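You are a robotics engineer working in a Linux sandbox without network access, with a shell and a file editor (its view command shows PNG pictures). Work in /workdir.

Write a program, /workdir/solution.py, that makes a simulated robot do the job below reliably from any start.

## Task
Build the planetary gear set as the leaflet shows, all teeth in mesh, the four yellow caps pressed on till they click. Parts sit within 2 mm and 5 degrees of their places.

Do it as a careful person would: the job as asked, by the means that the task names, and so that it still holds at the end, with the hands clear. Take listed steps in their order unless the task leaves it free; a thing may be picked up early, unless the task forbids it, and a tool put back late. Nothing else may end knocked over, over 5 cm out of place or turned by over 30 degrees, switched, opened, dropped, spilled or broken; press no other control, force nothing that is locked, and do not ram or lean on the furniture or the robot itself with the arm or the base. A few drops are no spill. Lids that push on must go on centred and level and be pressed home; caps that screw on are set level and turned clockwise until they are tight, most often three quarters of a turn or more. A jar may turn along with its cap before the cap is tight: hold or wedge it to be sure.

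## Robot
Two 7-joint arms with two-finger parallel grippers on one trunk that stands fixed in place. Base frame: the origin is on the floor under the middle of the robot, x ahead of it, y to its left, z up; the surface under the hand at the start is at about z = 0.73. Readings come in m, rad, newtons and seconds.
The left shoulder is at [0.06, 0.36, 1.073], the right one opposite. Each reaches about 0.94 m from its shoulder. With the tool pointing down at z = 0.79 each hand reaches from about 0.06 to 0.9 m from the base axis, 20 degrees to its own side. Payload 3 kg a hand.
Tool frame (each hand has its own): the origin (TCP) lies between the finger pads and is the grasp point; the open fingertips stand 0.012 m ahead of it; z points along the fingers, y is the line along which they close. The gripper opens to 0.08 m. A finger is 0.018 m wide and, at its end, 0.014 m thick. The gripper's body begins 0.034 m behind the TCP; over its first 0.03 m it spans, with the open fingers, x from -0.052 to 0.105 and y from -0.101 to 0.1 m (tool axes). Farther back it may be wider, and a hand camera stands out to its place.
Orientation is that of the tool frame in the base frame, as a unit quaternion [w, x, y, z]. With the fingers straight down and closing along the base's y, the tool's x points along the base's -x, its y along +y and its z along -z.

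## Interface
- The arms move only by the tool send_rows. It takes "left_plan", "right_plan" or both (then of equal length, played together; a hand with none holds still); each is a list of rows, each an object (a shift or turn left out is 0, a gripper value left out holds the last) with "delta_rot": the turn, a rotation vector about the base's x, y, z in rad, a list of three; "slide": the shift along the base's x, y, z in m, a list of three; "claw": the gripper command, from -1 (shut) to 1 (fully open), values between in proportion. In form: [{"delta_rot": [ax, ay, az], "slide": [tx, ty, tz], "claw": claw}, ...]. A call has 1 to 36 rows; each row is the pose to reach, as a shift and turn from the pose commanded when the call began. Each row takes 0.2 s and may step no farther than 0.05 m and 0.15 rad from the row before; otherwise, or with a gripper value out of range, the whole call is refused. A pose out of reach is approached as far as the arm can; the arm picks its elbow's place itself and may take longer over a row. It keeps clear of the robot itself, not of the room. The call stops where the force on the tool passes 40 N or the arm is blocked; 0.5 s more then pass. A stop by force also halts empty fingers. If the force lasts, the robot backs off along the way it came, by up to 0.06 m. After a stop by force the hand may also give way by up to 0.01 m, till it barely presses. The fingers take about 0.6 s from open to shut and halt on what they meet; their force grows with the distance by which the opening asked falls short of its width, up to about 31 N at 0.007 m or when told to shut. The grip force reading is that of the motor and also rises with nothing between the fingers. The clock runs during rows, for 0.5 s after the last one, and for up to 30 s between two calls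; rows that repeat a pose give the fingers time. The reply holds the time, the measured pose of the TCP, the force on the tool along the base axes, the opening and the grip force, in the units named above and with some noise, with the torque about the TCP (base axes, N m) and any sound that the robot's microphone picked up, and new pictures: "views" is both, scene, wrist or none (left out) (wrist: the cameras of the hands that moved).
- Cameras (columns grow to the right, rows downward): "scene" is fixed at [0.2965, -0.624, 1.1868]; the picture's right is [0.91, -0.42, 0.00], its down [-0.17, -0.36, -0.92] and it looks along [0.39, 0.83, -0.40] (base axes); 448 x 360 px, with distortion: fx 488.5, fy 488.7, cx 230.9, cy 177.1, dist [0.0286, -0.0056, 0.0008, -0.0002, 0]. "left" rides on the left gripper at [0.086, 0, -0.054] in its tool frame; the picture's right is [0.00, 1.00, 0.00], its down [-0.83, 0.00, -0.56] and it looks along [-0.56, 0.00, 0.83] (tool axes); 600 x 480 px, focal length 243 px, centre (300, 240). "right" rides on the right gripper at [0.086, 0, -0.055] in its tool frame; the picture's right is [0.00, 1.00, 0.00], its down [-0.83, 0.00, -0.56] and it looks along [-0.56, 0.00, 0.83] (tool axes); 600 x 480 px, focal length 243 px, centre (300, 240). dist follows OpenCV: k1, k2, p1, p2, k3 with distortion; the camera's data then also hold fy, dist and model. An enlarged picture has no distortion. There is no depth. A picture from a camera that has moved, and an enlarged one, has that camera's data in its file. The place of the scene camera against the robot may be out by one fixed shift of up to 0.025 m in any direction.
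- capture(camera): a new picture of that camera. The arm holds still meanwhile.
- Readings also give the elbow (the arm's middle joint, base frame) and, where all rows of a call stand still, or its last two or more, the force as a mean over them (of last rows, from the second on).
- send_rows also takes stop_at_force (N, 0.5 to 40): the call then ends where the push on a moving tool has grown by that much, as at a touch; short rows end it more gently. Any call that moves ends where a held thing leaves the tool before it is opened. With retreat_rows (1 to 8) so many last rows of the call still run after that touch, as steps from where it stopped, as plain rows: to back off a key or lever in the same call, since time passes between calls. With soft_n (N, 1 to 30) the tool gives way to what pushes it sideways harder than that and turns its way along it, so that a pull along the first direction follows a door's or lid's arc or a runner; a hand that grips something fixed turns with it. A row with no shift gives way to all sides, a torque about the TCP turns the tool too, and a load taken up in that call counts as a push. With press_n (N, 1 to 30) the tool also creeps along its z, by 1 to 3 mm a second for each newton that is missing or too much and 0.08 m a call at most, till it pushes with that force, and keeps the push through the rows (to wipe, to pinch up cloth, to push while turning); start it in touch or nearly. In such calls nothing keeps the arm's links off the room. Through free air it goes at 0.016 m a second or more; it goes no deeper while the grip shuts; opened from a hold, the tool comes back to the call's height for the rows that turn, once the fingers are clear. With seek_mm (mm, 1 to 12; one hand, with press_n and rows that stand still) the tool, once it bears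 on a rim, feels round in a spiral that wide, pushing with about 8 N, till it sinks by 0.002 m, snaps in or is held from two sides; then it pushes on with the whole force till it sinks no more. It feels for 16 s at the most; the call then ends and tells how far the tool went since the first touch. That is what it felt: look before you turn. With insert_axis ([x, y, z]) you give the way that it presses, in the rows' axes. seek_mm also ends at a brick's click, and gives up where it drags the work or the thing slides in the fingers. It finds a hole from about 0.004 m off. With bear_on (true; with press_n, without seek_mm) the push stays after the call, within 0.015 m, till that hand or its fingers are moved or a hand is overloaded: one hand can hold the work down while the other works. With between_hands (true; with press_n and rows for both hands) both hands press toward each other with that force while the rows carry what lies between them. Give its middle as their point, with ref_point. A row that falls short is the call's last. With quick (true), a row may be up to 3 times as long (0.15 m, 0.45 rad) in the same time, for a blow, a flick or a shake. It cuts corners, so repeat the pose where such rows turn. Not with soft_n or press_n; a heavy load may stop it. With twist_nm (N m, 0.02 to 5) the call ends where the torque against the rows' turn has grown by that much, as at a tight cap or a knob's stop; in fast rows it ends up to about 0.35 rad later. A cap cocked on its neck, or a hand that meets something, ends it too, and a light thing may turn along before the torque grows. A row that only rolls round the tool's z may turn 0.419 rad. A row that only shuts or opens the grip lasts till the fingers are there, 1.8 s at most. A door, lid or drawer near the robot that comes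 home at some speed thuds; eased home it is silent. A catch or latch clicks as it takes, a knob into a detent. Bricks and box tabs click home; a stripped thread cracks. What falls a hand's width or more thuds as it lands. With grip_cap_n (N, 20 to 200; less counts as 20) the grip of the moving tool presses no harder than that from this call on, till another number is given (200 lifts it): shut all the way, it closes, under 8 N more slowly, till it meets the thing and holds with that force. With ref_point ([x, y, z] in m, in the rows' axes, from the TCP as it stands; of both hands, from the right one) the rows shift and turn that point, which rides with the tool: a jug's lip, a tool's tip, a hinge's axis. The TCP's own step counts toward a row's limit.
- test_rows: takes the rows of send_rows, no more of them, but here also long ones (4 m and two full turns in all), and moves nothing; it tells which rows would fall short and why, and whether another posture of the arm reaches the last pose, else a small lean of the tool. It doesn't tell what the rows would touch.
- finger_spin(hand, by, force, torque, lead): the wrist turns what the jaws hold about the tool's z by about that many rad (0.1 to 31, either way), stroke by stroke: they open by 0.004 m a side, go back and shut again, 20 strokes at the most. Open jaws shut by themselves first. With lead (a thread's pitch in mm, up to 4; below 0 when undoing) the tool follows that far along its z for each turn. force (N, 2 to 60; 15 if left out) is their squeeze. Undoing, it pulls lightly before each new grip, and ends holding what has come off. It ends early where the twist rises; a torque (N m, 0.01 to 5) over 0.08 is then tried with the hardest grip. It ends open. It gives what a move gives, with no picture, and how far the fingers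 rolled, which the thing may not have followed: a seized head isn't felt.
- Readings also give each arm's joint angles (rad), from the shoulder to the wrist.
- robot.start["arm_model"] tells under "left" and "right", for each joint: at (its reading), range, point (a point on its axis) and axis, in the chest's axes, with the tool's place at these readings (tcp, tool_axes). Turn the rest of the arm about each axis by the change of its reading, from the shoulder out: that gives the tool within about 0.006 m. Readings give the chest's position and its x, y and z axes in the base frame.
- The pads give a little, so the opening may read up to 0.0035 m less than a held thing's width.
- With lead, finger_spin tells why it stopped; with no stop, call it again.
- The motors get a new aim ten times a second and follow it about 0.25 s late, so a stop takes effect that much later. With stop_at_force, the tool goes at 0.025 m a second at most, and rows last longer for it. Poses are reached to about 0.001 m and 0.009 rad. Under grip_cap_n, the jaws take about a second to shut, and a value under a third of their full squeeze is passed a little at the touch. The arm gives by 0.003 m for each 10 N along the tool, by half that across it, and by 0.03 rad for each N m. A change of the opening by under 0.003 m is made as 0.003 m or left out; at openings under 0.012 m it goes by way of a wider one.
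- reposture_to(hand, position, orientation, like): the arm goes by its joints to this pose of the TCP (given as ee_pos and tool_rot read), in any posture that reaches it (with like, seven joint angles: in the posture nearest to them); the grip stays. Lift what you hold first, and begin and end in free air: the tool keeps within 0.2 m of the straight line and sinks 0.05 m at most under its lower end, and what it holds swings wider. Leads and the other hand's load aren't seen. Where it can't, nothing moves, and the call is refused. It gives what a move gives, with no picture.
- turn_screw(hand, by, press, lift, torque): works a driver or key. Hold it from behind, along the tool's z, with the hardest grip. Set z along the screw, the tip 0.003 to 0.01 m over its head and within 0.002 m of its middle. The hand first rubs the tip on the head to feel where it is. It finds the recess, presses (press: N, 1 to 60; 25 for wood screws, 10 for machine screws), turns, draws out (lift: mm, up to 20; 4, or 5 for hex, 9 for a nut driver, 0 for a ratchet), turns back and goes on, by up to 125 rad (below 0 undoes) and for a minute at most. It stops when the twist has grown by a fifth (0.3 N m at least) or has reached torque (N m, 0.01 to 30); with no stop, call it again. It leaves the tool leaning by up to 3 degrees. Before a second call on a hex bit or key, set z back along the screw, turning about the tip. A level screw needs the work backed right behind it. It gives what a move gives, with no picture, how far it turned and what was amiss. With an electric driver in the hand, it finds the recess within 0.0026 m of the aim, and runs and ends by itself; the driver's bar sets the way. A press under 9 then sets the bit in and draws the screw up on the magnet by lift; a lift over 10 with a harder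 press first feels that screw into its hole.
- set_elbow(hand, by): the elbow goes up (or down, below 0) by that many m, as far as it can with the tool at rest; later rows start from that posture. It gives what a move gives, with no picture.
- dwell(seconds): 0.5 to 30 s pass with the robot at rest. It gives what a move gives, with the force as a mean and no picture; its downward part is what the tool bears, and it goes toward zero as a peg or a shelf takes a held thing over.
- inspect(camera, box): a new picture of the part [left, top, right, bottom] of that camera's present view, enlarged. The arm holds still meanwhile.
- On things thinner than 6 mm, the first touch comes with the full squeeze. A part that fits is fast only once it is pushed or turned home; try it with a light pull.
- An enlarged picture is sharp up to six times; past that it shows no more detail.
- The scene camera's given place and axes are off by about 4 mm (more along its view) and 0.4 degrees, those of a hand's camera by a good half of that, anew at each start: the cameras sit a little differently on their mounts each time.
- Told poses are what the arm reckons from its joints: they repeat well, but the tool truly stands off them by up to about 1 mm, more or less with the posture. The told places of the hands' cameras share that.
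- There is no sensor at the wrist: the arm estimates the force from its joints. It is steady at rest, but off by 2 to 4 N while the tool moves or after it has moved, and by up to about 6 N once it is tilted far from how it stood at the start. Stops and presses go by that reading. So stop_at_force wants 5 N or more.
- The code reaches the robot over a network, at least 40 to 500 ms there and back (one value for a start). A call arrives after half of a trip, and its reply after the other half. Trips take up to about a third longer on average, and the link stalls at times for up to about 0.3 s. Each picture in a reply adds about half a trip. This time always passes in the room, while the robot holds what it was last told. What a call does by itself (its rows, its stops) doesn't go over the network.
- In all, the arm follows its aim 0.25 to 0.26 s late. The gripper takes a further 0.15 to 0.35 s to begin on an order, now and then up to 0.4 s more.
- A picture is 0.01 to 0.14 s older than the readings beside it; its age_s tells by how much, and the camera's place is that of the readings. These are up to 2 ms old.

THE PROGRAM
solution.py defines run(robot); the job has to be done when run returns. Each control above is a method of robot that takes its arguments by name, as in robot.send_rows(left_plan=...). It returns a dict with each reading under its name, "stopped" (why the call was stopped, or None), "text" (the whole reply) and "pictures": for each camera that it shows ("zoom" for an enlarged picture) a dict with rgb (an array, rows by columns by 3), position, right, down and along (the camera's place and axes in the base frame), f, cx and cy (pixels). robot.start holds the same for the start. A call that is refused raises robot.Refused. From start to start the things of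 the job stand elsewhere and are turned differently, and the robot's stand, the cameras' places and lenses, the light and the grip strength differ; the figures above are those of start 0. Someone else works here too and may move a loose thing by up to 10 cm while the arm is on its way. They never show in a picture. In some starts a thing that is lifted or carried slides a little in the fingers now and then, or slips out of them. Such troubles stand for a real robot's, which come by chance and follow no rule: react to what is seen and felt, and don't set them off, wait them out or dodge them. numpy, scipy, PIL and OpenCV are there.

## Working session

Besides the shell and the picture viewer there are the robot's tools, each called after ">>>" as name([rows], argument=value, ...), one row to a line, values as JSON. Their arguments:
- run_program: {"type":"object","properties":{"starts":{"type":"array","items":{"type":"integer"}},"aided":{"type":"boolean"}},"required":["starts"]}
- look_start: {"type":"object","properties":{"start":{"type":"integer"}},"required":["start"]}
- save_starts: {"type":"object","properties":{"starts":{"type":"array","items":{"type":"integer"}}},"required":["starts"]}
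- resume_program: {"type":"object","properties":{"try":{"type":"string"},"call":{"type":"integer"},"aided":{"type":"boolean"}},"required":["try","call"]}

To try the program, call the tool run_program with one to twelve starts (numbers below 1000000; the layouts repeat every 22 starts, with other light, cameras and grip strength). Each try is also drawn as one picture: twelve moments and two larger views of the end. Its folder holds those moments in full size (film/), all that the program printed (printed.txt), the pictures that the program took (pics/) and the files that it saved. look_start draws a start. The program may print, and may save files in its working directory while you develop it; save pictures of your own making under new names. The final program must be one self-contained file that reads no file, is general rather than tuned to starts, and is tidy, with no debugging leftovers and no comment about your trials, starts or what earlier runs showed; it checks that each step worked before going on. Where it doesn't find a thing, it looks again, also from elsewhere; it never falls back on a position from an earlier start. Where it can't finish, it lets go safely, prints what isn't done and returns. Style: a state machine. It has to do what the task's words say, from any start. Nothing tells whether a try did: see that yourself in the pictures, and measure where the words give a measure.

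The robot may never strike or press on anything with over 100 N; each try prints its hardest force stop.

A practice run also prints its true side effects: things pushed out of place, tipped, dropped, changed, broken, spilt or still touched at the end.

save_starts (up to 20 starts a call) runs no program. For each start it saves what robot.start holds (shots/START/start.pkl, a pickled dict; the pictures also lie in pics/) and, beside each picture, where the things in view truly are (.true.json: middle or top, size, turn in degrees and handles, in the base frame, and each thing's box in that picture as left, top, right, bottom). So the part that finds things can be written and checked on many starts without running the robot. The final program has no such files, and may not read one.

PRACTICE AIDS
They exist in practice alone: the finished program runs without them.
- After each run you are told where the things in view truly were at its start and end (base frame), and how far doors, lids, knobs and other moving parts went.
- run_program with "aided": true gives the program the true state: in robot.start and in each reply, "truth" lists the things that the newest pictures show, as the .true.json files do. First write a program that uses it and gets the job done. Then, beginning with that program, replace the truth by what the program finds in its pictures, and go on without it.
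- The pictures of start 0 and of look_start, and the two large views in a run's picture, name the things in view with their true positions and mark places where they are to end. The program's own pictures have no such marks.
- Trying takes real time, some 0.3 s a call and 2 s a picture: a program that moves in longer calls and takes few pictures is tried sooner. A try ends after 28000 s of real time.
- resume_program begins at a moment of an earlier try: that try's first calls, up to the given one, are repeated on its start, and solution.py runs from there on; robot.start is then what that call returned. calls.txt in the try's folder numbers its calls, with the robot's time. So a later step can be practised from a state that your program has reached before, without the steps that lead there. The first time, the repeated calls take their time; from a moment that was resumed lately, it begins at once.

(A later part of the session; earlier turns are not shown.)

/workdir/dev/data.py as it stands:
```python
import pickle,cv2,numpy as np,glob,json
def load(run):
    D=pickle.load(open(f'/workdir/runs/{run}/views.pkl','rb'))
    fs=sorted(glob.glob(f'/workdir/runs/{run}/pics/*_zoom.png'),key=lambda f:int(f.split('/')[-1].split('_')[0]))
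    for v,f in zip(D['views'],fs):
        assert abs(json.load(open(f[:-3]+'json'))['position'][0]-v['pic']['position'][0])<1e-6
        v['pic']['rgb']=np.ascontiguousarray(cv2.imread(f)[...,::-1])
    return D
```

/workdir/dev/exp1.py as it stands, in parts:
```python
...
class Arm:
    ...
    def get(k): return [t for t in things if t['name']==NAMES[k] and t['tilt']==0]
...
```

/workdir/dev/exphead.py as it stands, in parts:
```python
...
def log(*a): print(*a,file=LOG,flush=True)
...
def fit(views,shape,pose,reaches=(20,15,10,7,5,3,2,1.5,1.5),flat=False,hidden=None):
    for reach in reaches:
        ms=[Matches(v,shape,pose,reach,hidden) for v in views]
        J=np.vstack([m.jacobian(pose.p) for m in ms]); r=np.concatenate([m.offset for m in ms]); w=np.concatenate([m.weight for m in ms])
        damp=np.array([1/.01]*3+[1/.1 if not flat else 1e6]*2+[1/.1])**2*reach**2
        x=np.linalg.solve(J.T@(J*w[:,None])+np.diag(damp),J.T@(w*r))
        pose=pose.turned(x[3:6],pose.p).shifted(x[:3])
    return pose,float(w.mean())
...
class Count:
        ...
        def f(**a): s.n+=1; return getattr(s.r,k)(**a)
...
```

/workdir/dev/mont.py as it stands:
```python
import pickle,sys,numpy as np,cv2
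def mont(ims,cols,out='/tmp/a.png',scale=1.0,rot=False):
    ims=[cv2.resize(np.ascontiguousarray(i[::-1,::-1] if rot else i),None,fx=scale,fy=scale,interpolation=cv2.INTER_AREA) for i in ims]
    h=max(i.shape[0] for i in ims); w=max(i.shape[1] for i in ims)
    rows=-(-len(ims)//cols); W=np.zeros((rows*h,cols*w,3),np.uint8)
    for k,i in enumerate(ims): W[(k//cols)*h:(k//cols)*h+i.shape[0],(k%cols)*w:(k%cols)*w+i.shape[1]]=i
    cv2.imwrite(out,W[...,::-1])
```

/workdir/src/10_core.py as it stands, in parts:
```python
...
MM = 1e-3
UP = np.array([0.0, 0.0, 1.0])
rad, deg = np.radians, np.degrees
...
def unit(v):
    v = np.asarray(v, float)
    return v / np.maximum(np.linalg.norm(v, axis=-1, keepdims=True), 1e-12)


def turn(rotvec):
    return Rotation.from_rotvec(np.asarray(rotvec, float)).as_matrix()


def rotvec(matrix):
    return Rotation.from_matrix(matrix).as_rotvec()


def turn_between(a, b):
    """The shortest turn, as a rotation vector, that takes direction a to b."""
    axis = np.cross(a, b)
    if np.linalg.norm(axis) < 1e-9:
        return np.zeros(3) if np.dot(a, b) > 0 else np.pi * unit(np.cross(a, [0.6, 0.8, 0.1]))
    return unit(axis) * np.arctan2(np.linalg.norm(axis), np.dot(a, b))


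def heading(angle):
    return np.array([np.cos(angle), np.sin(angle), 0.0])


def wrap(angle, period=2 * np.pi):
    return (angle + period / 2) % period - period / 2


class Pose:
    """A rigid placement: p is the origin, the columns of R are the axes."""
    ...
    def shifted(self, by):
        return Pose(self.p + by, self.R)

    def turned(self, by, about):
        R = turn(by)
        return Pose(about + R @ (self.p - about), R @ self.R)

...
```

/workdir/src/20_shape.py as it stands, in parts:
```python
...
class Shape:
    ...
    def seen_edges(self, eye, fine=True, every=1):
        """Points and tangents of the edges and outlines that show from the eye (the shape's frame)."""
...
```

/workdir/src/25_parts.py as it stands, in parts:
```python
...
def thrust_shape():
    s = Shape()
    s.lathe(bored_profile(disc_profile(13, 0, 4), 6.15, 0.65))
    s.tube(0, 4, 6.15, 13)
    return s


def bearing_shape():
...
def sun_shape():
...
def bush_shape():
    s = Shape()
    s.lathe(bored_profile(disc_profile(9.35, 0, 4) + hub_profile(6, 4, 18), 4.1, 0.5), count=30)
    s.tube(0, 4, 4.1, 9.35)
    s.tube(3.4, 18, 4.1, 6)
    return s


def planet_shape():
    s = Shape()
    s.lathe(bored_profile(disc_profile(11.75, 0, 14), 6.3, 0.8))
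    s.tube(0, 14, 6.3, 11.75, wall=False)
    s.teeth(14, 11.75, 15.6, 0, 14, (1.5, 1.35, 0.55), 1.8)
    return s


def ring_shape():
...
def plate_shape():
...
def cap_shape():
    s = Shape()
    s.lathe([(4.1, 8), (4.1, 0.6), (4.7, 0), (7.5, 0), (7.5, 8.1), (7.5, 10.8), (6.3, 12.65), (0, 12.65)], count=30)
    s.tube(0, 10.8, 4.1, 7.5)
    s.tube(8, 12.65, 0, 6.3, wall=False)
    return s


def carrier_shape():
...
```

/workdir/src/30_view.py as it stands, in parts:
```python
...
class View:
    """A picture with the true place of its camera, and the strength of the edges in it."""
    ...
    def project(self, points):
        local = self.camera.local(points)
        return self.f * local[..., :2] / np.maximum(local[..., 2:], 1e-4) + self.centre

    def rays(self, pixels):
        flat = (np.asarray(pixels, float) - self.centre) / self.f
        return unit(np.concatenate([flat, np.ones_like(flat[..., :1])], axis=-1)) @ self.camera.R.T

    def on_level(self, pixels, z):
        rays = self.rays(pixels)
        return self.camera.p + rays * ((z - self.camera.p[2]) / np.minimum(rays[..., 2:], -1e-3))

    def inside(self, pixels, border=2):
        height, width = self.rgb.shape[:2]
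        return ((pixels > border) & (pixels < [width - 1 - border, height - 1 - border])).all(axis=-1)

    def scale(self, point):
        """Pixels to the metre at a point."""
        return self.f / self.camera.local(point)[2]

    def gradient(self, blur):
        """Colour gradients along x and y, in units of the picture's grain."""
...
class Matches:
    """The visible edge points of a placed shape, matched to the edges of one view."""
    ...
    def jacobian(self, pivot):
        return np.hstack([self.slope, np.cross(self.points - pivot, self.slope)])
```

View /tmp/a.png

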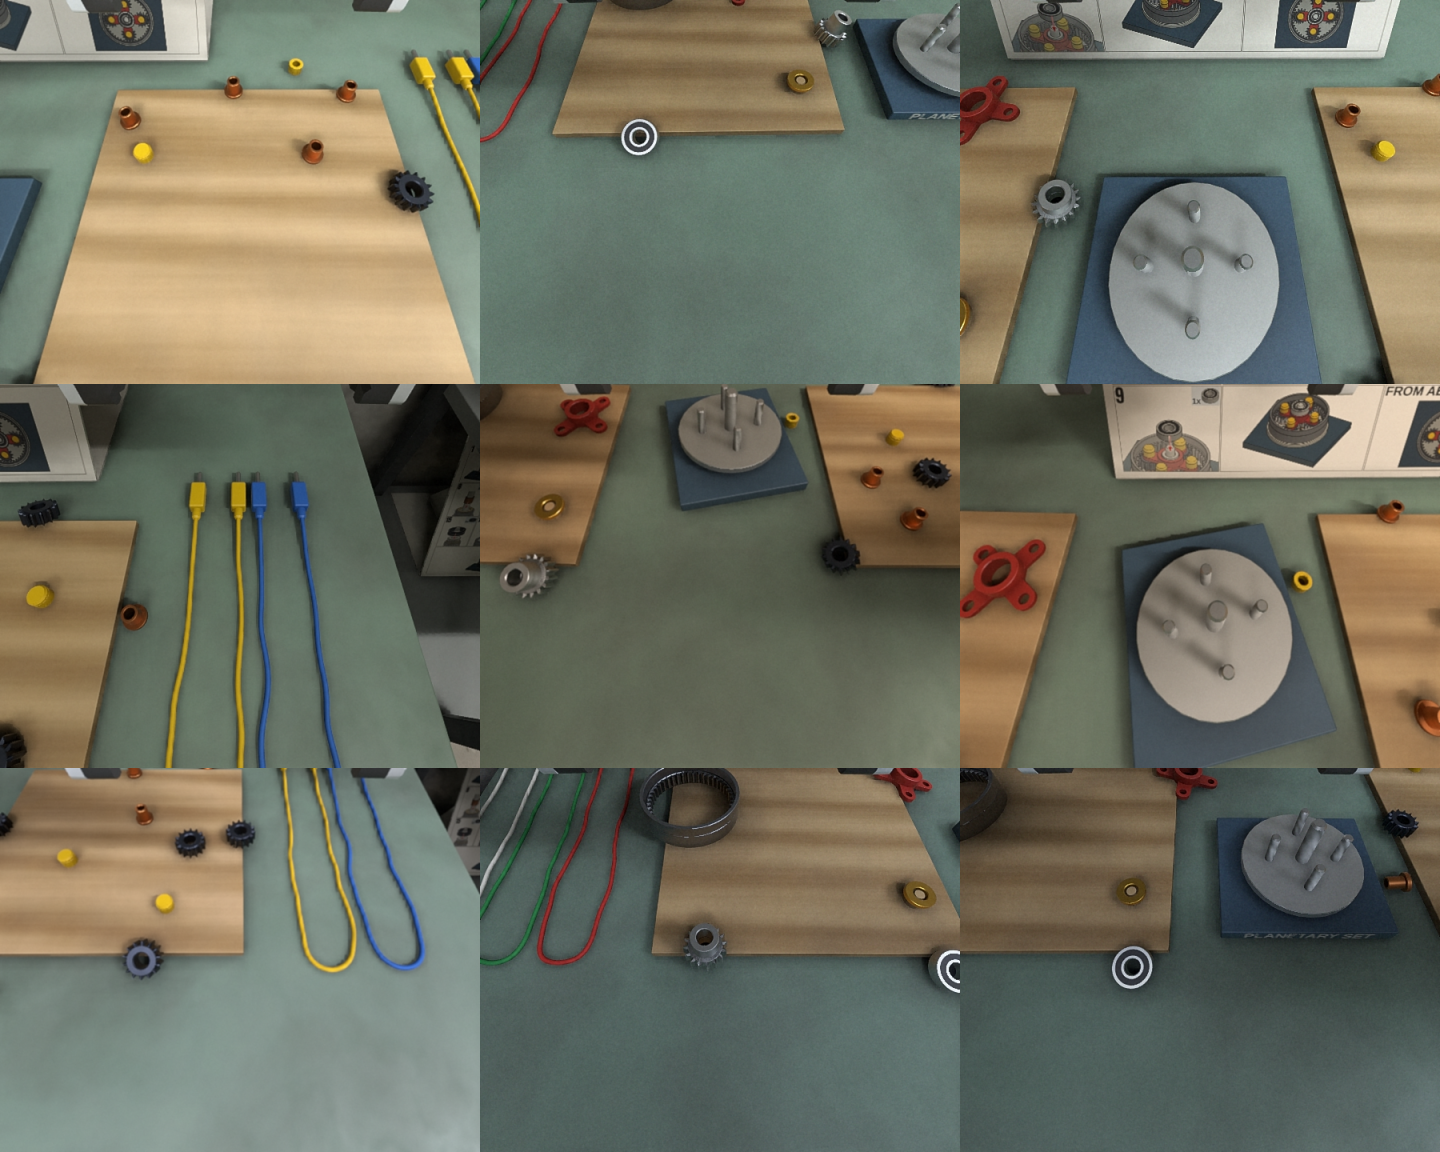

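>>> run_program(starts=[4,6,10,11,13,14,17,18], aided=true)

```text
start 4: the program ran to its end; ended at 91 s after 98 calls; force stops 0; side effects: none; picture: runs/006_start4/film.png
truly, at the start (base frame, m): planet carrier middle [0.725, 0.079, 0.77], turned -11.0 degrees; thrust ring middle [0.64, 0.24, 0.749], turned -90.0 degrees; sun gear middle [0.84, 0.262, 0.751], turned 104.0 degrees; ring gear middle [0.605, 0.411, 0.754], turned -34.0 degrees; carrier plate middle [0.74, 0.473, 0.746], turned -7.0 degrees; pilot bearing middle [0.834, 0.341, 0.743], turned 176.0 degrees; flanged bush middle [0.575, -0.262, 0.739], turned 78.0 degrees; planet gear middle [0.636, -0.313, 0.743], turned 99.0 degrees; flanged bush middle [0.605, -0.025, 0.743], turned -11.0 degrees; planet gear middle [0.618, -0.14, 0.746], turned -122.0 degrees; flanged bush middle [0.604, -0.09, 0.748], turned -148.0 degrees; planet gear middle [0.843, -0.206, 0.745], turned -34.0 degrees; flanged bush middle [0.694, -0.063, 0.748], turned -18.0 degrees; planet gear middle [0.644, -0.239, 0.746], turned 70.0 degrees; retaining cap middle [0.872, -0.156, 0.738], turned -150.0 degrees; retaining cap middle [0.833, -0.3, 0.745], turned -163.0 degrees
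truly, at the end (base frame, m): planet carrier middle [0.725, 0.079, 0.77], turned -11.0 degrees; thrust ring middle [0.64, 0.24, 0.749], turned -90.0 degrees; sun gear middle [0.84, 0.262, 0.751], turned 104.0 degrees; ring gear middle [0.605, 0.411, 0.754], turned -34.0 degrees; carrier plate middle [0.74, 0.473, 0.746], turned -7.0 degrees; pilot bearing middle [0.834, 0.341, 0.743], turned 176.0 degrees; flanged bush middle [0.575, -0.262, 0.739], turned 78.0 degrees; planet gear middle [0.636, -0.313, 0.743], turned 99.0 degrees; flanged bush middle [0.605, -0.025, 0.743], turned -11.0 degrees; planet gear middle [0.618, -0.14, 0.746], turned -122.0 degrees; flanged bush middle [0.604, -0.09, 0.748], turned -148.0 degrees; planet gear middle [0.843, -0.206, 0.745], turned -34.0 degrees; flanged bush middle [0.694, -0.063, 0.748], turned -18.0 degrees; planet gear middle [0.644, -0.239, 0.746], turned 70.0 degrees; retaining cap middle [0.872, -0.156, 0.738], turned -150.0 degrees; retaining cap middle [0.833, -0.3, 0.745], turned -163.0 degrees

start 6: the program ran to its end; ended at 114 s after 98 calls; force stops 0; side effects: none; picture: runs/006_start6/film.png
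truly, at the start (base frame, m): planet carrier middle [0.72, 0.135, 0.77], turned -90.0 degrees; thrust ring middle [0.69, 0.29, 0.749], turned -90.0 degrees; sun gear middle [0.895, 0.462, 0.75], turned -37.0 degrees; ring gear middle [0.792, 0.333, 0.754], turned -12.0 degrees; carrier plate middle [0.646, 0.36, 0.746], turned 177.0 degrees; pilot bearing middle [0.695, 0.54, 0.739], turned -48.0 degrees; flanged bush middle [0.771, -0.078, 0.748], turned 180.0 degrees; planet gear middle [0.646, -0.268, 0.742], turned 85.0 degrees; flanged bush middle [0.746, -0.023, 0.748], turned 129.0 degrees; planet gear middle [0.826, 0.027, 0.742], turned -93.0 degrees; flanged bush middle [0.703, -0.254, 0.748], turned -178.0 degrees; planet gear middle [0.886, -0.094, 0.744], turned -164.0 degrees; flanged bush middle [0.832, -0.266, 0.743], turned -94.0 degrees; planet gear middle [0.627, -0.195, 0.742], turned -157.0 degrees; retaining cap middle [0.662, -0.129, 0.745], turned -23.0 degrees; retaining cap middle [0.695, -0.077, 0.745], turned -34.0 degrees
truly, at the end (base frame, m): planet carrier middle [0.72, 0.135, 0.77], turned -90.0 degrees; thrust ring middle [0.69, 0.29, 0.749], turned -90.0 degrees; ring gear middle [0.792, 0.333, 0.754], turned -12.0 degrees; carrier plate middle [0.646, 0.36, 0.746], turned 177.0 degrees; pilot bearing middle [0.695, 0.54, 0.739], turned -48.0 degrees; flanged bush middle [0.771, -0.078, 0.748], turned 180.0 degrees; planet gear middle [0.646, -0.268, 0.742], turned 85.0 degrees; flanged bush middle [0.746, -0.023, 0.748], turned 129.0 degrees; planet gear middle [0.826, 0.027, 0.742], turned -93.0 degrees; flanged bush middle [0.703, -0.254, 0.748], turned -178.0 degrees; planet gear middle [0.886, -0.094, 0.744], turned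 -164.0 degrees; flanged bush middle [0.832, -0.266, 0.743], turned -94.0 degrees; planet gear middle [0.627, -0.195, 0.742], turned -157.0 degrees; retaining cap middle [0.662, -0.129, 0.745], turned -23.0 degrees; retaining cap middle [0.695, -0.077, 0.745], turned -34.0 degrees; retaining cap middle [0.644, -0.054, 0.745], turned -49.0 degrees

start 10: the program ran to its end; ended at 112 s after 98 calls; force stops 0; side effects: none; picture: runs/006_start10/film.png
truly, at the start (base frame, m): planet carrier middle [0.668, 0.038, 0.77], turned 86.0 degrees; thrust ring middle [0.581, 0.202, 0.749], turned -88.0 degrees; sun gear middle [0.648, 0.246, 0.754], turned 18.0 degrees; ring gear middle [0.756, 0.36, 0.754], turned 14.0 degrees; carrier plate middle [0.536, 0.375, 0.746], turned -57.0 degrees; pilot bearing middle [0.527, 0.212, 0.742], turned -61.0 degrees; flanged bush middle [0.768, -0.249, 0.748], turned -88.0 degrees; planet gear middle [0.604, -0.15, 0.746], turned -130.0 degrees; flanged bush middle [0.757, -0.381, 0.738], turned -7.0 degrees; planet gear middle [0.589, -0.251, 0.746], turned -161.0 degrees; flanged bush middle [0.664, -0.274, 0.748], turned -114.0 degrees; planet gear middle [0.544, -0.134, 0.746], turned 33.0 degrees; flanged bush middle [0.527, -0.373, 0.738], turned -162.0 degrees; planet gear middle [0.656, -0.166, 0.746], turned 100.0 degrees; retaining cap middle [0.716, -0.184, 0.745], turned -75.0 degrees; retaining cap middle [0.739, -0.086, 0.745], turned 176.0 degrees
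truly, at the end (base frame, m): planet carrier middle [0.668, 0.038, 0.77], turned 86.0 degrees; thrust ring middle [0.581, 0.202, 0.749], turned -88.0 degrees; sun gear middle [0.648, 0.246, 0.754], turned 18.0 degrees; ring gear middle [0.756, 0.36, 0.754], turned 14.0 degrees; carrier plate middle [0.536, 0.375, 0.746], turned -57.0 degrees; pilot bearing middle [0.527, 0.212, 0.742], turned -61.0 degrees; flanged bush middle [0.768, -0.249, 0.748], turned -88.0 degrees; planet gear middle [0.604, -0.15, 0.746], turned -130.0 degrees; flanged bush middle [0.757, -0.381, 0.738], turned -7.0 degrees; planet gear middle [0.589, -0.251, 0.746], turned -161.0 degrees; flanged bush middle [0.664, -0.274, 0.748], turned -114.0 degrees; planet gear middle [0.544, -0.134, 0.746], turned 33.0 degrees; flanged bush middle [0.527, -0.373, 0.738], turned -162.0 degrees; planet gear middle [0.656, -0.166, 0.746], turned 100.0 degrees; retaining cap middle [0.716, -0.184, 0.745], turned -75.0 degrees; retaining cap middle [0.739, -0.086, 0.745], turned 176.0 degrees

start 11: the program ran to its end; ended at 99 s after 98 calls; force stops 0; side effects: none; picture: runs/006_start11/film.png
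truly, at the start (base frame, m): planet carrier middle [0.62, 0.085, 0.77], turned -90.0 degrees; thrust ring middle [0.587, 0.271, 0.749], turned -90.0 degrees; sun gear middle [0.66, 0.223, 0.751], turned 170.0 degrees; ring gear middle [0.787, 0.441, 0.753], turned 108.0 degrees; carrier plate middle [0.702, 0.304, 0.746], turned -90.0 degrees; pilot bearing middle [0.543, 0.388, 0.744], turned -122.0 degrees; flanged bush middle [0.791, -0.082, 0.743], turned 109.0 degrees; planet gear middle [0.744, -0.211, 0.746], turned -171.0 degrees; flanged bush middle [0.555, -0.316, 0.739], turned -110.0 degrees; planet gear middle [0.68, -0.316, 0.742], turned -151.0 degrees; flanged bush middle [0.778, -0.317, 0.743], turned 162.0 degrees; planet gear middle [0.533, -0.214, 0.743], turned 1.0 degrees; flanged bush middle [0.744, -0.167, 0.748], turned 98.0 degrees; planet gear middle [0.543, -0.034, 0.744], turned -122.0 degrees; retaining cap middle [0.736, 0.0, 0.736], turned 131.0 degrees; retaining cap middle [0.65, -0.186, 0.745], turned 102.0 degrees
truly, at the end (base frame, m): planet carrier middle [0.62, 0.085, 0.77], turned -90.0 degrees; thrust ring middle [0.587, 0.271, 0.749], turned -90.0 degrees; sun gear middle [0.66, 0.223, 0.751], turned 170.0 degrees; ring gear middle [0.787, 0.441, 0.753], turned 108.0 degrees; carrier plate middle [0.702, 0.304, 0.746], turned -90.0 degrees; pilot bearing middle [0.543, 0.388, 0.744], turned -122.0 degrees; flanged bush middle [0.791, -0.082, 0.743], turned 109.0 degrees; planet gear middle [0.744, -0.211, 0.746], turned -171.0 degrees; flanged bush middle [0.555, -0.316, 0.739], turned -110.0 degrees; planet gear middle [0.68, -0.316, 0.742], turned -151.0 degrees; flanged bush middle [0.778, -0.317, 0.743],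 turned 162.0 degrees; planet gear middle [0.533, -0.214, 0.743], turned 1.0 degrees; flanged bush middle [0.744, -0.167, 0.748], turned 98.0 degrees; planet gear middle [0.543, -0.034, 0.744], turned -122.0 degrees; retaining cap middle [0.736, 0.0, 0.736], turned 131.0 degrees; retaining cap middle [0.65, -0.186, 0.745], turned 102.0 degrees

start 13: the program ran to its end; ended at 103 s after 98 calls; force stops 0; side effects: none; picture: runs/006_start13/film.png
truly, at the start (base frame, m): planet carrier middle [0.744, -0.027, 0.77], turned -110.0 degrees; thrust ring middle [0.642, 0.146, 0.749], turned -88.0 degrees; sun gear middle [0.597, 0.204, 0.754], turned -147.0 degrees; ring gear middle [0.58, 0.295, 0.753], turned -180.0 degrees; carrier plate middle [0.789, 0.171, 0.746], turned -1.0 degrees; pilot bearing middle [0.685, 0.108, 0.742], turned 179.0 degrees; flanged bush middle [0.575, -0.165, 0.743], turned -162.0 degrees; planet gear middle [0.819, -0.415, 0.743], turned -53.0 degrees; flanged bush middle [0.81, -0.219, 0.748], turned 19.0 degrees; planet gear middle [0.732, -0.174, 0.746], turned 15.0 degrees; flanged bush middle [0.596, -0.254, 0.748], turned 138.0 degrees; planet gear middle [0.587, -0.374, 0.746], turned -175.0 degrees; flanged bush middle [0.678, -0.294, 0.748], turned 148.0 degrees; planet gear middle [0.727, -0.398, 0.746], turned -12.0 degrees; retaining cap middle [0.77, -0.443, 0.736], turned -58.0 degrees; retaining cap middle [0.795, -0.277, 0.745], turned 86.0 degrees
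truly, at the end (base frame, m): planet carrier middle [0.744, -0.027, 0.77], turned -110.0 degrees; thrust ring middle [0.642, 0.146, 0.749], turned -88.0 degrees; sun gear middle [0.597, 0.204, 0.754], turned -147.0 degrees; ring gear middle [0.58, 0.295, 0.753], turned -180.0 degrees; carrier plate middle [0.789, 0.171, 0.746], turned -1.0 degrees; pilot bearing middle [0.685, 0.108, 0.742], turned 179.0 degrees; flanged bush middle [0.575, -0.165, 0.743], turned -162.0 degrees; planet gear middle [0.819, -0.415, 0.743], turned -53.0 degrees; flanged bush middle [0.81, -0.219, 0.748], turned 19.0 degrees; planet gear middle [0.732, -0.174, 0.746], turned 15.0 degrees; flanged bush middle [0.596, -0.254, 0.748], turned 138.0 degrees; planet gear middle [0.587, -0.374, 0.746], turned -175.0 degrees; flanged bush middle [0.678, -0.294, 0.748], turned 148.0 degrees; planet gear middle [0.727, -0.398, 0.746], turned -12.0 degrees; retaining cap middle [0.77, -0.443, 0.736], turned -58.0 degrees; retaining cap middle [0.795, -0.277, 0.745], turned 86.0 degrees

start 14: the program ran to its end; ended at 88 s after 98 calls; force stops 0; side effects: none; picture: runs/006_start14/film.png
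truly, at the start (base frame, m): planet carrier middle [0.589, 0.033, 0.77], turned 88.0 degrees; thrust ring middle [0.59, 0.19, 0.749], turned -90.0 degrees; sun gear middle [0.581, 0.441, 0.75], turned 149.0 degrees; ring gear middle [0.703, 0.279, 0.754], turned -87.0 degrees; carrier plate middle [0.756, 0.156, 0.746], turned 114.0 degrees; pilot bearing middle [0.537, 0.206, 0.743], turned -138.0 degrees; flanged bush middle [0.595, -0.199, 0.748], turned -59.0 degrees; planet gear middle [0.533, -0.29, 0.743], turned -139.0 degrees; flanged bush middle [0.63, -0.365, 0.739], turned 7.0 degrees; planet gear middle [0.538, -0.087, 0.743], turned -69.0 degrees; flanged bush middle [0.659, -0.193, 0.748], turned -117.0 degrees; planet gear middle [0.785, -0.296, 0.744], turned 171.0 degrees; flanged bush middle [0.725, -0.268, 0.748], turned -172.0 degrees; planet gear middle [0.66, -0.319, 0.746], turned -90.0 degrees; retaining cap middle [0.753, -0.369, 0.736], turned -35.0 degrees; retaining cap middle [0.621, -0.282, 0.745], turned 94.0 degrees
truly, at the end (base frame, m): planet carrier middle [0.589, 0.033, 0.77], turned 88.0 degrees; thrust ring middle [0.59, 0.19, 0.749], turned -90.0 degrees; sun gear middle [0.581, 0.441, 0.75], turned 149.0 degrees; ring gear middle [0.703, 0.279, 0.754], turned -87.0 degrees; carrier plate middle [0.756, 0.156, 0.746], turned 114.0 degrees; pilot bearing middle [0.537, 0.206, 0.743], turned -138.0 degrees; flanged bush middle [0.595, -0.199, 0.748], turned -59.0 degrees; planet gear middle [0.533, -0.29, 0.743], turned -139.0 degrees; flanged bush middle [0.63, -0.365, 0.739], turned 7.0 degrees; planet gear middle [0.538, -0.087, 0.743], turned -69.0 degrees; flanged bush middle [0.659, -0.193, 0.748], turned -117.0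 degrees; planet gear middle [0.785, -0.296, 0.744], turned 171.0 degrees; flanged bush middle [0.725, -0.268, 0.748], turned -172.0 degrees; planet gear middle [0.66, -0.319, 0.746], turned -90.0 degrees; retaining cap middle [0.753, -0.369, 0.736], turned -35.0 degrees; retaining cap middle [0.621, -0.282, 0.745], turned 94.0 degrees

start 17: the program ran to its end; ended at 93 s after 98 calls; force stops 0; side effects: none; picture: runs/006_start17/film.png
truly, at the start (base frame, m): planet carrier middle [0.67, 0.085, 0.77], turned -90.0 degrees; thrust ring middle [0.64, 0.24, 0.749], turned -90.0 degrees; sun gear middle [0.653, 0.376, 0.754], turned -175.0 degrees; ring gear middle [0.831, 0.444, 0.751], turned -84.0 degrees; carrier plate middle [0.791, 0.218, 0.746], turned 2.0 degrees; pilot bearing middle [0.802, 0.312, 0.744], turned 12.0 degrees; flanged bush middle [0.622, -0.328, 0.738], turned 4.0 degrees; planet gear middle [0.74, -0.029, 0.744], turned -116.0 degrees; flanged bush middle [0.779, -0.233, 0.748], turned -81.0 degrees; planet gear middle [0.741, -0.148, 0.746], turned 100.0 degrees; flanged bush middle [0.697, -0.193, 0.748], turned -96.0 degrees; planet gear middle [0.838, -0.194, 0.743], turned 67.0 degrees; flanged bush middle [0.595, -0.081, 0.748], turned 107.0 degrees; planet gear middle [0.601, -0.165, 0.746], turned 177.0 degrees; retaining cap middle [0.805, -0.277, 0.745], turned 30.0 degrees; retaining cap middle [0.801, -0.007, 0.736], turned -180.0 degrees
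truly, at the end (base frame, m): planet carrier middle [0.67, 0.085, 0.77], turned -90.0 degrees; thrust ring middle [0.64, 0.24, 0.749], turned -90.0 degrees; sun gear middle [0.653, 0.376, 0.754], turned -175.0 degrees; ring gear middle [0.831, 0.444, 0.751], turned -84.0 degrees; carrier plate middle [0.791, 0.218, 0.746], turned 2.0 degrees; pilot bearing middle [0.802, 0.312, 0.744], turned 12.0 degrees; flanged bush middle [0.622, -0.328, 0.738], turned 4.0 degrees; planet gear middle [0.74, -0.029, 0.744], turned -116.0 degrees; flanged bush middle [0.779, -0.233, 0.748], turned -81.0 degrees; planet gear middle [0.741, -0.148, 0.746], turned 100.0 degrees; flanged bush middle [0.697, -0.193, 0.748], turned -96.0 degrees; planet gear middle [0.838, -0.194, 0.743], turned 67.0 degrees; flanged bush middle [0.595, -0.081, 0.748], turned 107.0 degrees; planet gear middle [0.601, -0.165, 0.746], turned 177.0 degrees; retaining cap middle [0.805, -0.277, 0.745], turned 30.0 degrees; retaining cap middle [0.801, -0.007, 0.736], turned -180.0 degrees

start 18: the program ran to its end; ended at 106 s after 98 calls; force stops 0; side effects: none; picture: runs/006_start18/film.png
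truly, at the start (base frame, m): planet carrier middle [0.62, 0.185, 0.77], turned -90.0 degrees; thrust ring middle [0.59, 0.34, 0.749], turned -90.0 degrees; sun gear middle [0.528, 0.324, 0.751], turned 143.0 degrees; ring gear middle [0.788, 0.483, 0.753], turned -124.0 degrees; carrier plate middle [0.726, 0.33, 0.746], turned -33.0 degrees; pilot bearing middle [0.572, 0.547, 0.744], turned 85.0 degrees; flanged bush middle [0.629, -0.038, 0.748], turned 77.0 degrees; planet gear middle [0.548, -0.076, 0.746], turned 178.0 degrees; flanged bush middle [0.69, -0.229, 0.738], turned -177.0 degrees; planet gear middle [0.786, 0.047, 0.743], turned -138.0 degrees; flanged bush middle [0.791, -0.122, 0.743], turned -149.0 degrees; planet gear middle [0.687, -0.098, 0.746], turned -70.0 degrees; flanged bush middle [0.63, -0.127, 0.748], turned -179.0 degrees; planet gear middle [0.534, -0.138, 0.743], turned 15.0 degrees; retaining cap middle [0.673, 0.079, 0.736], turned -176.0 degrees; retaining cap middle [0.648, -0.17, 0.745], turned 57.0 degrees
truly, at the end (base frame, m): planet carrier middle [0.62, 0.185, 0.77], turned -90.0 degrees; thrust ring middle [0.59, 0.34, 0.749], turned -90.0 degrees; sun gear middle [0.528, 0.324, 0.751], turned 143.0 degrees; ring gear middle [0.788, 0.483, 0.753], turned -124.0 degrees; carrier plate middle [0.726, 0.33, 0.746], turned -33.0 degrees; pilot bearing middle [0.572, 0.547, 0.744], turned 85.0 degrees; flanged bush middle [0.629, -0.038, 0.748], turned 77.0 degrees; planet gear middle [0.548, -0.076, 0.746], turned 178.0 degrees; flanged bush middle [0.69, -0.229, 0.738], turned -177.0 degrees; planet gear middle [0.786, 0.047, 0.743], turned -138.0 degrees; flanged bush middle [0.791, -0.122, 0.743], turned -149.0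 degrees; planet gear middle [0.687, -0.098, 0.746], turned -70.0 degrees; flanged bush middle [0.63, -0.127, 0.748], turned -179.0 degrees; planet gear middle [0.534, -0.138, 0.743], turned 15.0 degrees; retaining cap middle [0.673, 0.079, 0.736], turned -176.0 degrees; retaining cap middle [0.648, -0.17, 0.745], turned 57.0 degrees
```

```bash
cd /workdir; grep -c -E "stopped|reach" runs/006_start*/log.txt
```

```text
runs/006_start10/log.txt:0
runs/006_start11/log.txt:0
runs/006_start13/log.txt:0
runs/006_start14/log.txt:0
runs/006_start17/log.txt:0
runs/006_start18/log.txt:0
runs/006_start4/log.txt:0
runs/006_start6/log.txt:0
```

```bash
cd /workdir; python3 - <<'E'
import sys; sys.path.insert(0,'/workdir/dev')
from data import *; from mont import *
ims=[]
for r in sorted(glob.glob('runs/00[56]*')):
    D=load(r[5:]); seen=set()
    for v in D['views']:
        t=v.get('truth')
        if t and tuple(t['centre']) not in seen and (t['tilt']>=90 or (v['tag'] in('ring','plate') and t['tilt']>8) or (v['tag']=='bush' and t['tilt']>35)):
            seen.add(tuple(t['centre'])); ims.append(v['pic']['rgb'])
print(len(ims))
mont(ims[:20],5,rot=True,scale=.55)
E
```

```text
18
```

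View /tmp/a.png

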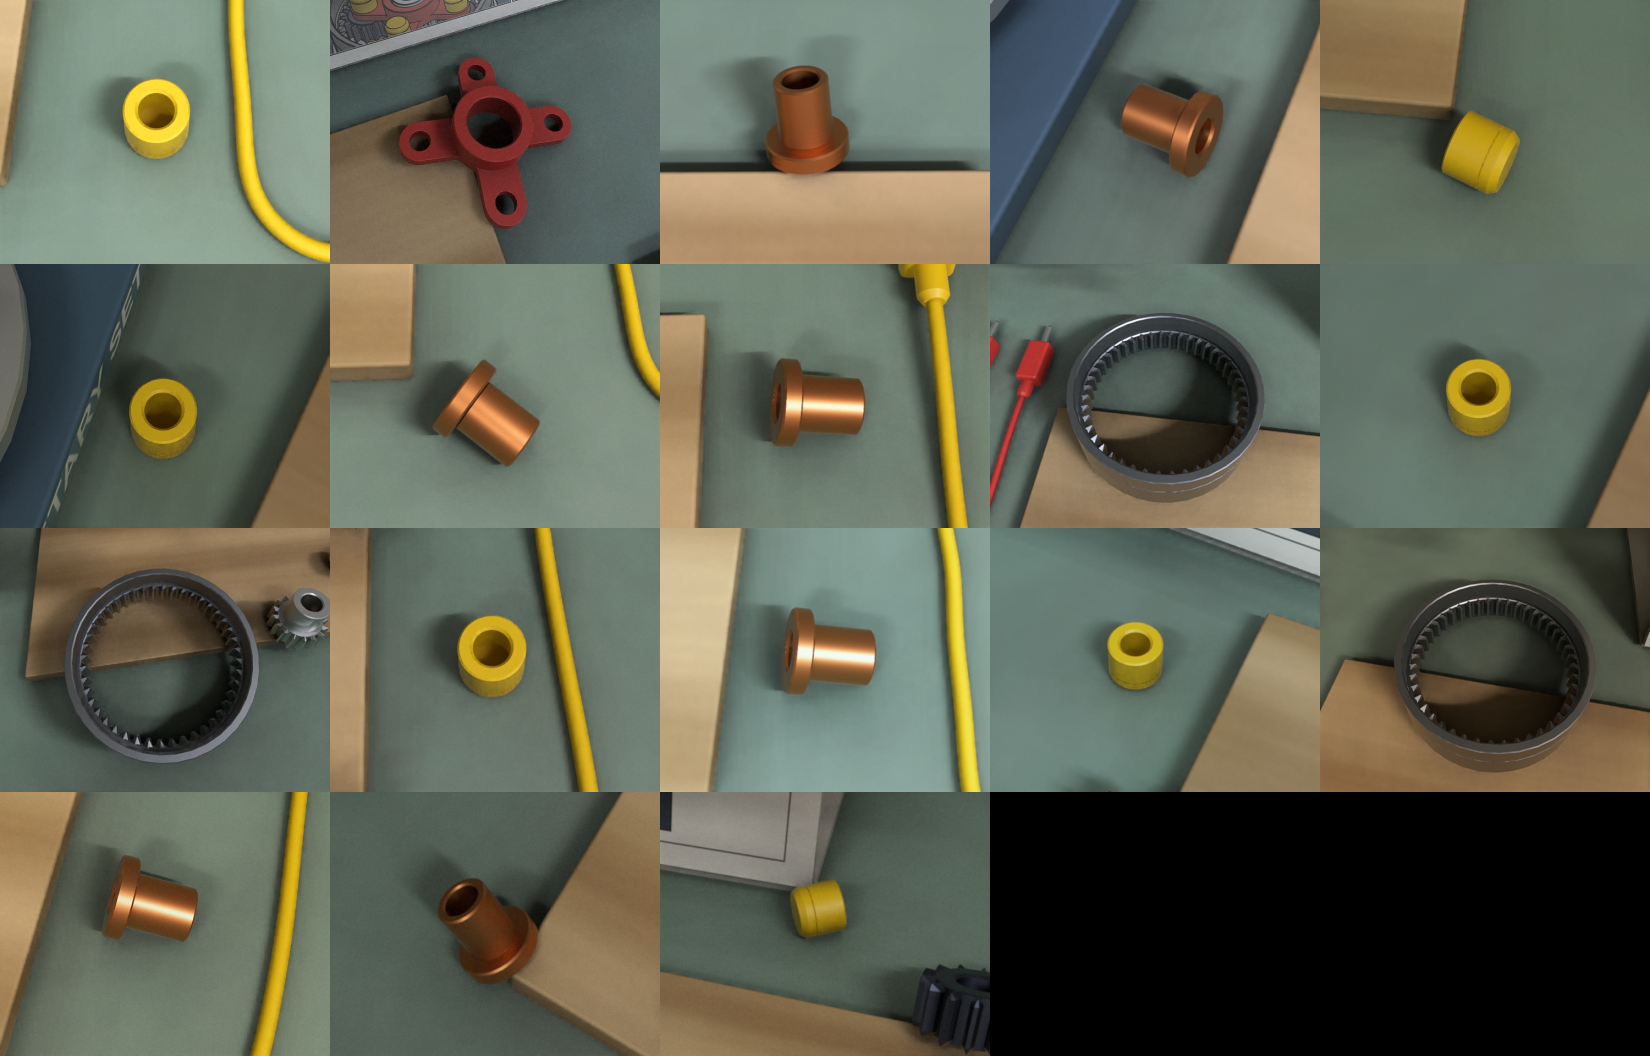

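```bash
cd /workdir; cat > src/27_kinds.py <<'E'
class Kind:
    """What is known of one sort of part. Lengths are given in mm and kept in m."""

    def __init__(self, name, shape, radius, height, colour, count=1, period=0.0, two_sided=False,
                 lying=None, max_tilt=180):
        self.name, self.shape, self.colour, self.count = name, shape, colour, count
        self.radius, self.height = radius * MM, height * MM
        self.period = period              # turn about the axis after which it looks the same; 0: any
        self.two_sided = two_sided        # either end may be up
        self.lying = lying and rad(lying)  # tilt of the axis when it lies on its side
        self.max_tilt = rad(90 if two_sided else max_tilt)
        self.size = np.hypot(self.radius, self.height / 2)

    def middle(self, pose):
        return pose.p + pose.axis * self.height / 2

    def with_middle(self, point, R):
        return Pose(point - R[:, 2] * self.height / 2, R)

    def lowest(self, pose):
        """Height of the part's lowest point."""
        x, y, z0, z1, _, radius = self.shape.tubes.T
        ends = [pose(np.column_stack([x, y, z]))[:, 2] for z in (z0, z1)]
        return float((np.minimum(*ends) - radius * np.sin(pose.tilt)).min())


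CARRIER = Kind('carrier', carrier_shape(), 55, 80, 'blue', period=np.pi)
THRUST = Kind('thrust ring', thrust_shape(), 13, 4, 'brass', two_sided=True, lying=90)
SUN = Kind('sun gear', sun_shape(), 17.6, 31, 'steel', period=np.pi / 8, lying=110)
BUSH = Kind('bush', bush_shape(), 9.5, 18, 'copper', 4, lying=103)
PLANET = Kind('planet gear', planet_shape(), 15.6, 14, 'dark', 4, np.pi / 7, True, lying=90)
RING = Kind('ring gear', ring_shape(), 52.25, 30, 'dark', period=np.pi / 22, max_tilt=30)
PLATE = Kind('carrier plate', plate_shape(), 38.5, 15, 'red', period=np.pi / 2, max_tilt=35)
CAP = Kind('cap', cap_shape(), 7.5, 12.65, 'yellow', 4, lying=90)
BEARING = Kind('pilot bearing', bearing_shape(), 16, 10, 'steel', two_sided=True, lying=90)
KINDS = (THRUST, SUN, BUSH, PLANET, RING, PLATE, CAP, BEARING)


E
cat > src/35_fit.py <<'E'
# ---------------------------------------------------------------- fitting shapes to pictures

def solve_step(jacobian, matches, stiffness):
    weight = np.concatenate([m.weight for m in matches])
    offset = np.concatenate([m.offset for m in matches])
    return np.linalg.solve(jacobian.T @ (jacobian * weight[:, None]) + np.diag(np.square(stiffness)),
                           jacobian.T @ (weight * offset))


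def refine(views, kind, pose, reach=1.0 * MM, hidden=None, level=False, fine=True, every=1, final=1.5):
    """Draws a pose that is about `reach` off onto the edges of the views. Returns it and its matches."""
    pixels = max(reach * views[0].scale(kind.middle(pose)), final)
    steps = np.geomspace(pixels, final, 2 + int(2.5 * np.log(pixels / final)))
    for pixels in (*steps, final):
        matches = [Matches(v, kind.shape, pose, pixels, hidden, fine, every) for v in views]
        pivot = kind.middle(pose)
        stiffness = pixels * np.array([150, 150, 150, 1e6 if level else 6, 1e6 if level else 6, 6])
        step = solve_step(np.vstack([m.jacobian(pivot) for m in matches]), matches, stiffness)
        pose = pose.turned(step[3:], pivot).shifted(step[:3])
    return pose, matches


def quality(matches):
    """The mean support that the pictures give the visible edges: about 0.6 for a good fit."""
    weight = np.concatenate([m.weight for m in matches])
    return float(weight.sum() / max(len(weight), 30))


def evidence(matches):
    """Support beyond chance, summed over the edges, so that a pose that explains more wins."""
    return float(sum((m.weight - 0.25).sum() for m in matches))


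def best_phase(views, kind, pose, hidden=None):
    """The pose turned about its axis so that teeth or arms lie on the pictured ones."""
    tries = [pose.turned(pose.axis * kind.period * k / 6, pose.p) for k in range(6)]
    reach = max(1.5, kind.period / 14 * kind.radius * views[0].scale(kind.middle(pose)))
    return max(tries, key=lambda t: evidence([Matches(v, kind.shape, t, reach, hidden) for v in views]))


class EdgeSearch:
    """Slides shapes over one view, redrawn as a camera aimed straight at the sought place would see it."""

    BINS = 8

    def __init__(self, view, near, size, slack):
        self.near = np.array(near, float)
        ahead = self.near - view.camera.p
        self.pixel = max(0.3 * MM, size / 70)
        self.margin = int(slack / self.pixel)
        half = int(1.25 * size / self.pixel) + self.margin
        R = turn(turn_between(view.camera.axis, unit(ahead))) @ view.camera.R
        self.face = View(None, np.linalg.norm(ahead) / self.pixel, (half, half), Pose(view.camera.p, R), Pose())
        grid = np.dstack(np.meshgrid(np.arange(2 * half + 1), np.arange(2 * half + 1)))
        source = view.project(view.camera.p + self.face.rays(grid))
        smooth = cv2.GaussianBlur(view.rgb, (0, 0), max(0.4 * self.pixel * view.scale(self.near), 0.3))
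        self.face.rgb = cv2.remap(smooth, source.astype(np.float32), None, cv2.INTER_LINEAR,
                                  borderMode=cv2.BORDER_REPLICATE)
        gx, gy = self.face.gradient(0.6)
        maps = []
        for angle in np.arange(self.BINS) * np.pi / self.BINS:
            c, s = np.float32(np.cos(angle)), np.float32(np.sin(angle))
            strength = np.maximum(np.linalg.norm(gx * c + gy * s, axis=2) - np.linalg.norm(gx * s - gy * c, axis=2), 0)
            worth = strength / (strength + 5) * view.inside(source)
            maps.append(cv2.GaussianBlur(worth, (0, 0), 1.0) - 0.6 * cv2.GaussianBlur(worth, (0, 0), 5.0) - 0.03)
        self.windows = np.lib.stride_tricks.sliding_window_view(
            np.array(maps, np.float32), (2 * self.margin + 1,) * 2, axis=(1, 2))

    def slide(self, kind, R, fine):
        """The best score of the part in this attitude, and its pose there."""
        pose = kind.with_middle(self.near, R)
        local, tangents = kind.shape.seen_edges(pose.local(self.face.camera.p), fine, 2)
        pixels = self.face.project(pose(local))
        along = self.face.project(pose(local + 1e-4 * tangents)) - pixels
        bins = np.round(np.arctan2(along[:, 0], -along[:, 1]) / np.pi * self.BINS).astype(int) % self.BINS
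        x, y = np.clip(np.round(pixels).astype(int) - self.margin, 0, self.windows.shape[1] - 1).T
        scores = self.windows[bins, y, x].sum(axis=0) / np.sqrt(len(bins) + 1)
        row, column = np.unravel_index(np.argmax(scores), scores.shape)
        pixel = self.face.centre + [column - self.margin, row - self.margin]
        return scores[row, column], kind.with_middle(self.face.on_level(pixel, self.near[2]), R)


def attitudes(kind, spacing):
    """Attitudes that cover the directions in which the part's axis may point."""
    for tilt in np.linspace(0, kind.max_tilt, 1 + round(kind.max_tilt / spacing)):
        count = max(1, round(2 * np.pi * np.sin(tilt) / spacing))
        for angle in np.arange(count) * 2 * np.pi / count:
            yield turn(heading(angle) * tilt)


def search_part(views, kind, near, slack=12 * MM):
    """The pose of a part whose middle is within `slack` of a point, however it lies, and its matches."""
    search = EdgeSearch(views[0], near, kind.size, slack)
    armed = kind is PLATE
    spins = [turn(UP * angle) for angle in (np.arange(12) * kind.period / 12 if armed else [0])]
    found = [search.slide(kind, R @ spin, armed) for R in attitudes(kind, rad(11)) for spin in spins]
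    starts = []
    for _, pose in sorted(found, key=lambda f: -f[0]):
        if all(np.linalg.norm(rotvec(pose.R @ other.R.T)) > rad(15) or np.linalg.norm(pose.p - other.p) > 4 * MM
               for other in starts):
            starts.append(pose)
        if len(starts) == 6:
            break
    fits = [refine(views[:1], kind, pose, 3.5 * search.pixel, fine=armed, every=2, final=2.0) for pose in starts]
    fits = sorted(fits, key=lambda f: -evidence(f[1]))[:3]
    if kind.period and not armed:
        fits = [(best_phase(views[:1], kind, pose), None) for pose, _ in fits]
    return max((refine(views, kind, pose, 2 * search.pixel) for pose, _ in fits), key=lambda f: evidence(f[1]))


def fit_carrier_and_mount(views, pose, correction):
    """The carrier's place on the table and the error of the camera's told place, from several views."""
    for pixels in (16, 16, 12, 12, 8, 8, 5, 5, 3, 2, 1.5, 1.2, 1.2):
        matches, rows = [], []
        for view in views:
            view.camera = view.told @ correction
            m = Matches(view, CARRIER.shape, pose, pixels, every=2 if pixels > 2 else 1)
            of_camera = -m.jacobian(view.camera.p).reshape(-1, 2, 3) @ view.camera.R
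            rows.append(np.hstack([m.jacobian(pose.p)[:, [0, 1, 5]], of_camera.reshape(-1, 6)]))
            matches.append(m)
        step = solve_step(np.vstack(rows), matches, pixels * np.array([100, 100, 10, 200, 200, 200, 250, 250, 250]))
        pose = pose.turned(UP * step[2], pose.p).shifted([step[0], step[1], 0])
        correction = correction @ Pose(step[3:6], turn(step[6:]))
    return pose, correction, min(quality([m]) for m in matches)


E
cat > dev/lib.py <<'E'
import os; os.environ['OPENBLAS_NUM_THREADS']='1'; os.environ['OMP_NUM_THREADS']='1'
import sys,pickle,glob,time
sys.path.insert(0,'/workdir/dev')
for _f in sorted(glob.glob('/workdir/src/[0-8]*.py')): exec(compile(open(_f).read(),_f,'exec'))
cv2.setNumThreads(1)
from mont import mont
from data import load
np.set_printoptions(precision=2,suppress=True,linewidth=200)
def mkview(pic,corr=Pose()):
    M=np.array([pic['right'],pic['down'],pic['along']]).T; u,_,vt=np.linalg.svd(M)
    return View(pic['rgb'],pic['f'],(pic['cx']-.5,pic['cy']-.5),Pose(pic['position'],u@vt),corr)
def overlay(v,shape,pose,hidden=None,fine=True,z=1):
    m=Matches(v,shape,pose,1.5,hidden,fine); im=cv2.resize(v.rgb,None,fx=z,fy=z,interpolation=cv2.INTER_CUBIC)
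    for p,w in zip(m.pixels,m.weight):
        cv2.circle(im,tuple(np.round(((p+.5)*z-.5)*8).astype(int)),8,(0,255,0) if w>0.25 else (255,0,255),-1,cv2.LINE_AA,3)
    return im
KN=dict(thrust=THRUST,sun=SUN,bush=BUSH,planet=PLANET,ring=RING,plate=PLATE,cap=CAP,bearing=BEARING,carrier=CARRIER)
TN={'thrust ring':THRUST,'sun gear':SUN,'flanged bush':BUSH,'planet gear':PLANET,'ring gear':RING,'carrier plate':PLATE,'retaining cap':CAP,'pilot bearing':BEARING,'planet carrier':CARRIER}
RUNS=[r.split('/')[-1] for r in sorted(glob.glob('/workdir/runs/00[56]*'))]
E
cat > dev/t_cal.py <<'E'
from lib import *
C={}
for r in RUNS:
    D=load(r); t=[t for t in D['things'] if t['name']=='planet carrier'][0]
    for h in ('left','right'):
        vs=[mkview(v['pic']) for v in D['views'] if v['tag']=='cal' and v['hand']==h]; t0=time.time()
        p0=Pose([*t['centre'][:2],.73],turn([0,0,rad(t['yaw'])]))
        p,c,q=fit_carrier_and_mount(vs,p0,Pose()); C[r,h]=(c.p,c.R,p.p,p.R)
        print(r,h,(p.p-p0.p)[:2]*1e3,'%.1f'%deg(wrap(p.yaw-p0.yaw)),c.p*1e3,deg(rotvec(c.R)),'%.2f %.1fs'%(q,time.time()-t0))
pickle.dump(C,open('/workdir/dev/cal.pkl','wb'))
E
cd dev; python3 t_cal.py
```

```text
005_start0 left [ 0.14 -0.18] 0.1 [-0.8   1.83 -5.56] [ 0.2  -0.09  0.35] 0.51 0.3s
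005_start0 right [0.23 0.44] 0.4 [ 2.15 -1.97  0.08] [-0.01 -0.05  0.18] 0.50 0.3s
005_start1 left [0.45 0.06] 0.2 [ 0.86 -2.12  4.02] [-0.05  0.11 -0.01] 0.57 0.3s
005_start1 right [-0.09 -1.01] 0.1 [-1.46 -1.25  1.14] [-0.2   0.22  0.12] 0.55 0.3s
005_start5 left [0.24 0.3 ] -0.3 [-1.09 -0.49  5.27] [ 0.24 -0.21  0.17] 0.56 0.3s
005_start5 right [-1.29 -0.23] 0.7 [-2.12 -1.45  0.58] [-0.14  0.19 -0.36] 0.57 0.3s
005_start7 left [-1.08  0.48] -0.9 [ 0.52 -2.14 -7.89] [ 0.15 -0.27  0.4 ] 0.52 0.3s
005_start7 right [0.09 0.89] -0.6 [-0.96  1.29  2.36] [-0.28 -0.02  0.36] 0.53 0.3s
006_start10 left [0.48 0.47] 0.2 [ 0.11 -1.46  1.29] [-0.15  0.24 -0.08] 0.58 0.3s
006_start10 right [-0.89 -0.87] -0.3 [ 1.17 -0.11  5.86] [-0.18 -0.32  0.08] 0.52 0.3s
006_start11 left [ 0.78 -0.39] -0.1 [ 1.14 -0.77  0.19] [-0.33 -0.17  0.21] 0.62 0.3s
006_start11 right [-1.3 -0.3] -0.2 [-0.89 -1.    2.8 ] [-0.01  0.06  0.24] 0.56 0.3s
006_start13 left [0.12 0.43] 0.4 [0.84 0.58 2.61] [-0.25  0.15  0.03] 0.60 0.3s
006_start13 right [-0.87 -0.7 ] 0.3 [ 0.61 -2.11  4.05] [-0.26  0.02 -0.37] 0.59 0.3s
006_start14 left [0.22 0.28] 0.5 [ 0.14 -1.72 -1.5 ] [ 0.03  0.1  -0.46] 0.57 0.3s
006_start14 right [-0.93  0.06] 0.5 [ 0.46 -0.82 -0.63] [-0.01  0.14 -0.18] 0.52 0.3s
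006_start17 left [-0.08 -0.05] -0.3 [ 0.73 -1.09  3.04] [-0.06  0.06  0.42] 0.63 0.3s
006_start17 right [-1.44  0.76] -0.2 [ 0.82 -2.34  2.69] [-0.39 -0.22  0.36] 0.54 0.3s
006_start18 left [0.51 0.1 ] -0.7 [ 3.22 -0.97  2.86] [-0.27  0.02  0.17] 0.67 0.3s
006_start18 right [-0.82 -0.14] -0.1 [-1.44 -3.18  0.15] [-0.01  0.11 -0.13] 0.46 0.3s
006_start4 left [ 0.05 -0.93] -0.1 [0.66 0.17 0.76] [-0.17 -0.03 -0.14] 0.56 0.3s
006_start4 right [-0.54  0.46] 0.3 [-1.2  -2.28  0.31] [-0.05  0.17 -0.21] 0.48 0.3s
006_start6 left [ 0.27 -0.04] -0.0 [ 0.23 -0.5   0.92] [-0.03 -0.07 -0.  ] 0.59 0.3s
006_start6 right [-1.13  0.27] 0.0 [-0.96 -0.48  1.92] [-0.42  0.26  0.1 ] 0.53 0.3s
```

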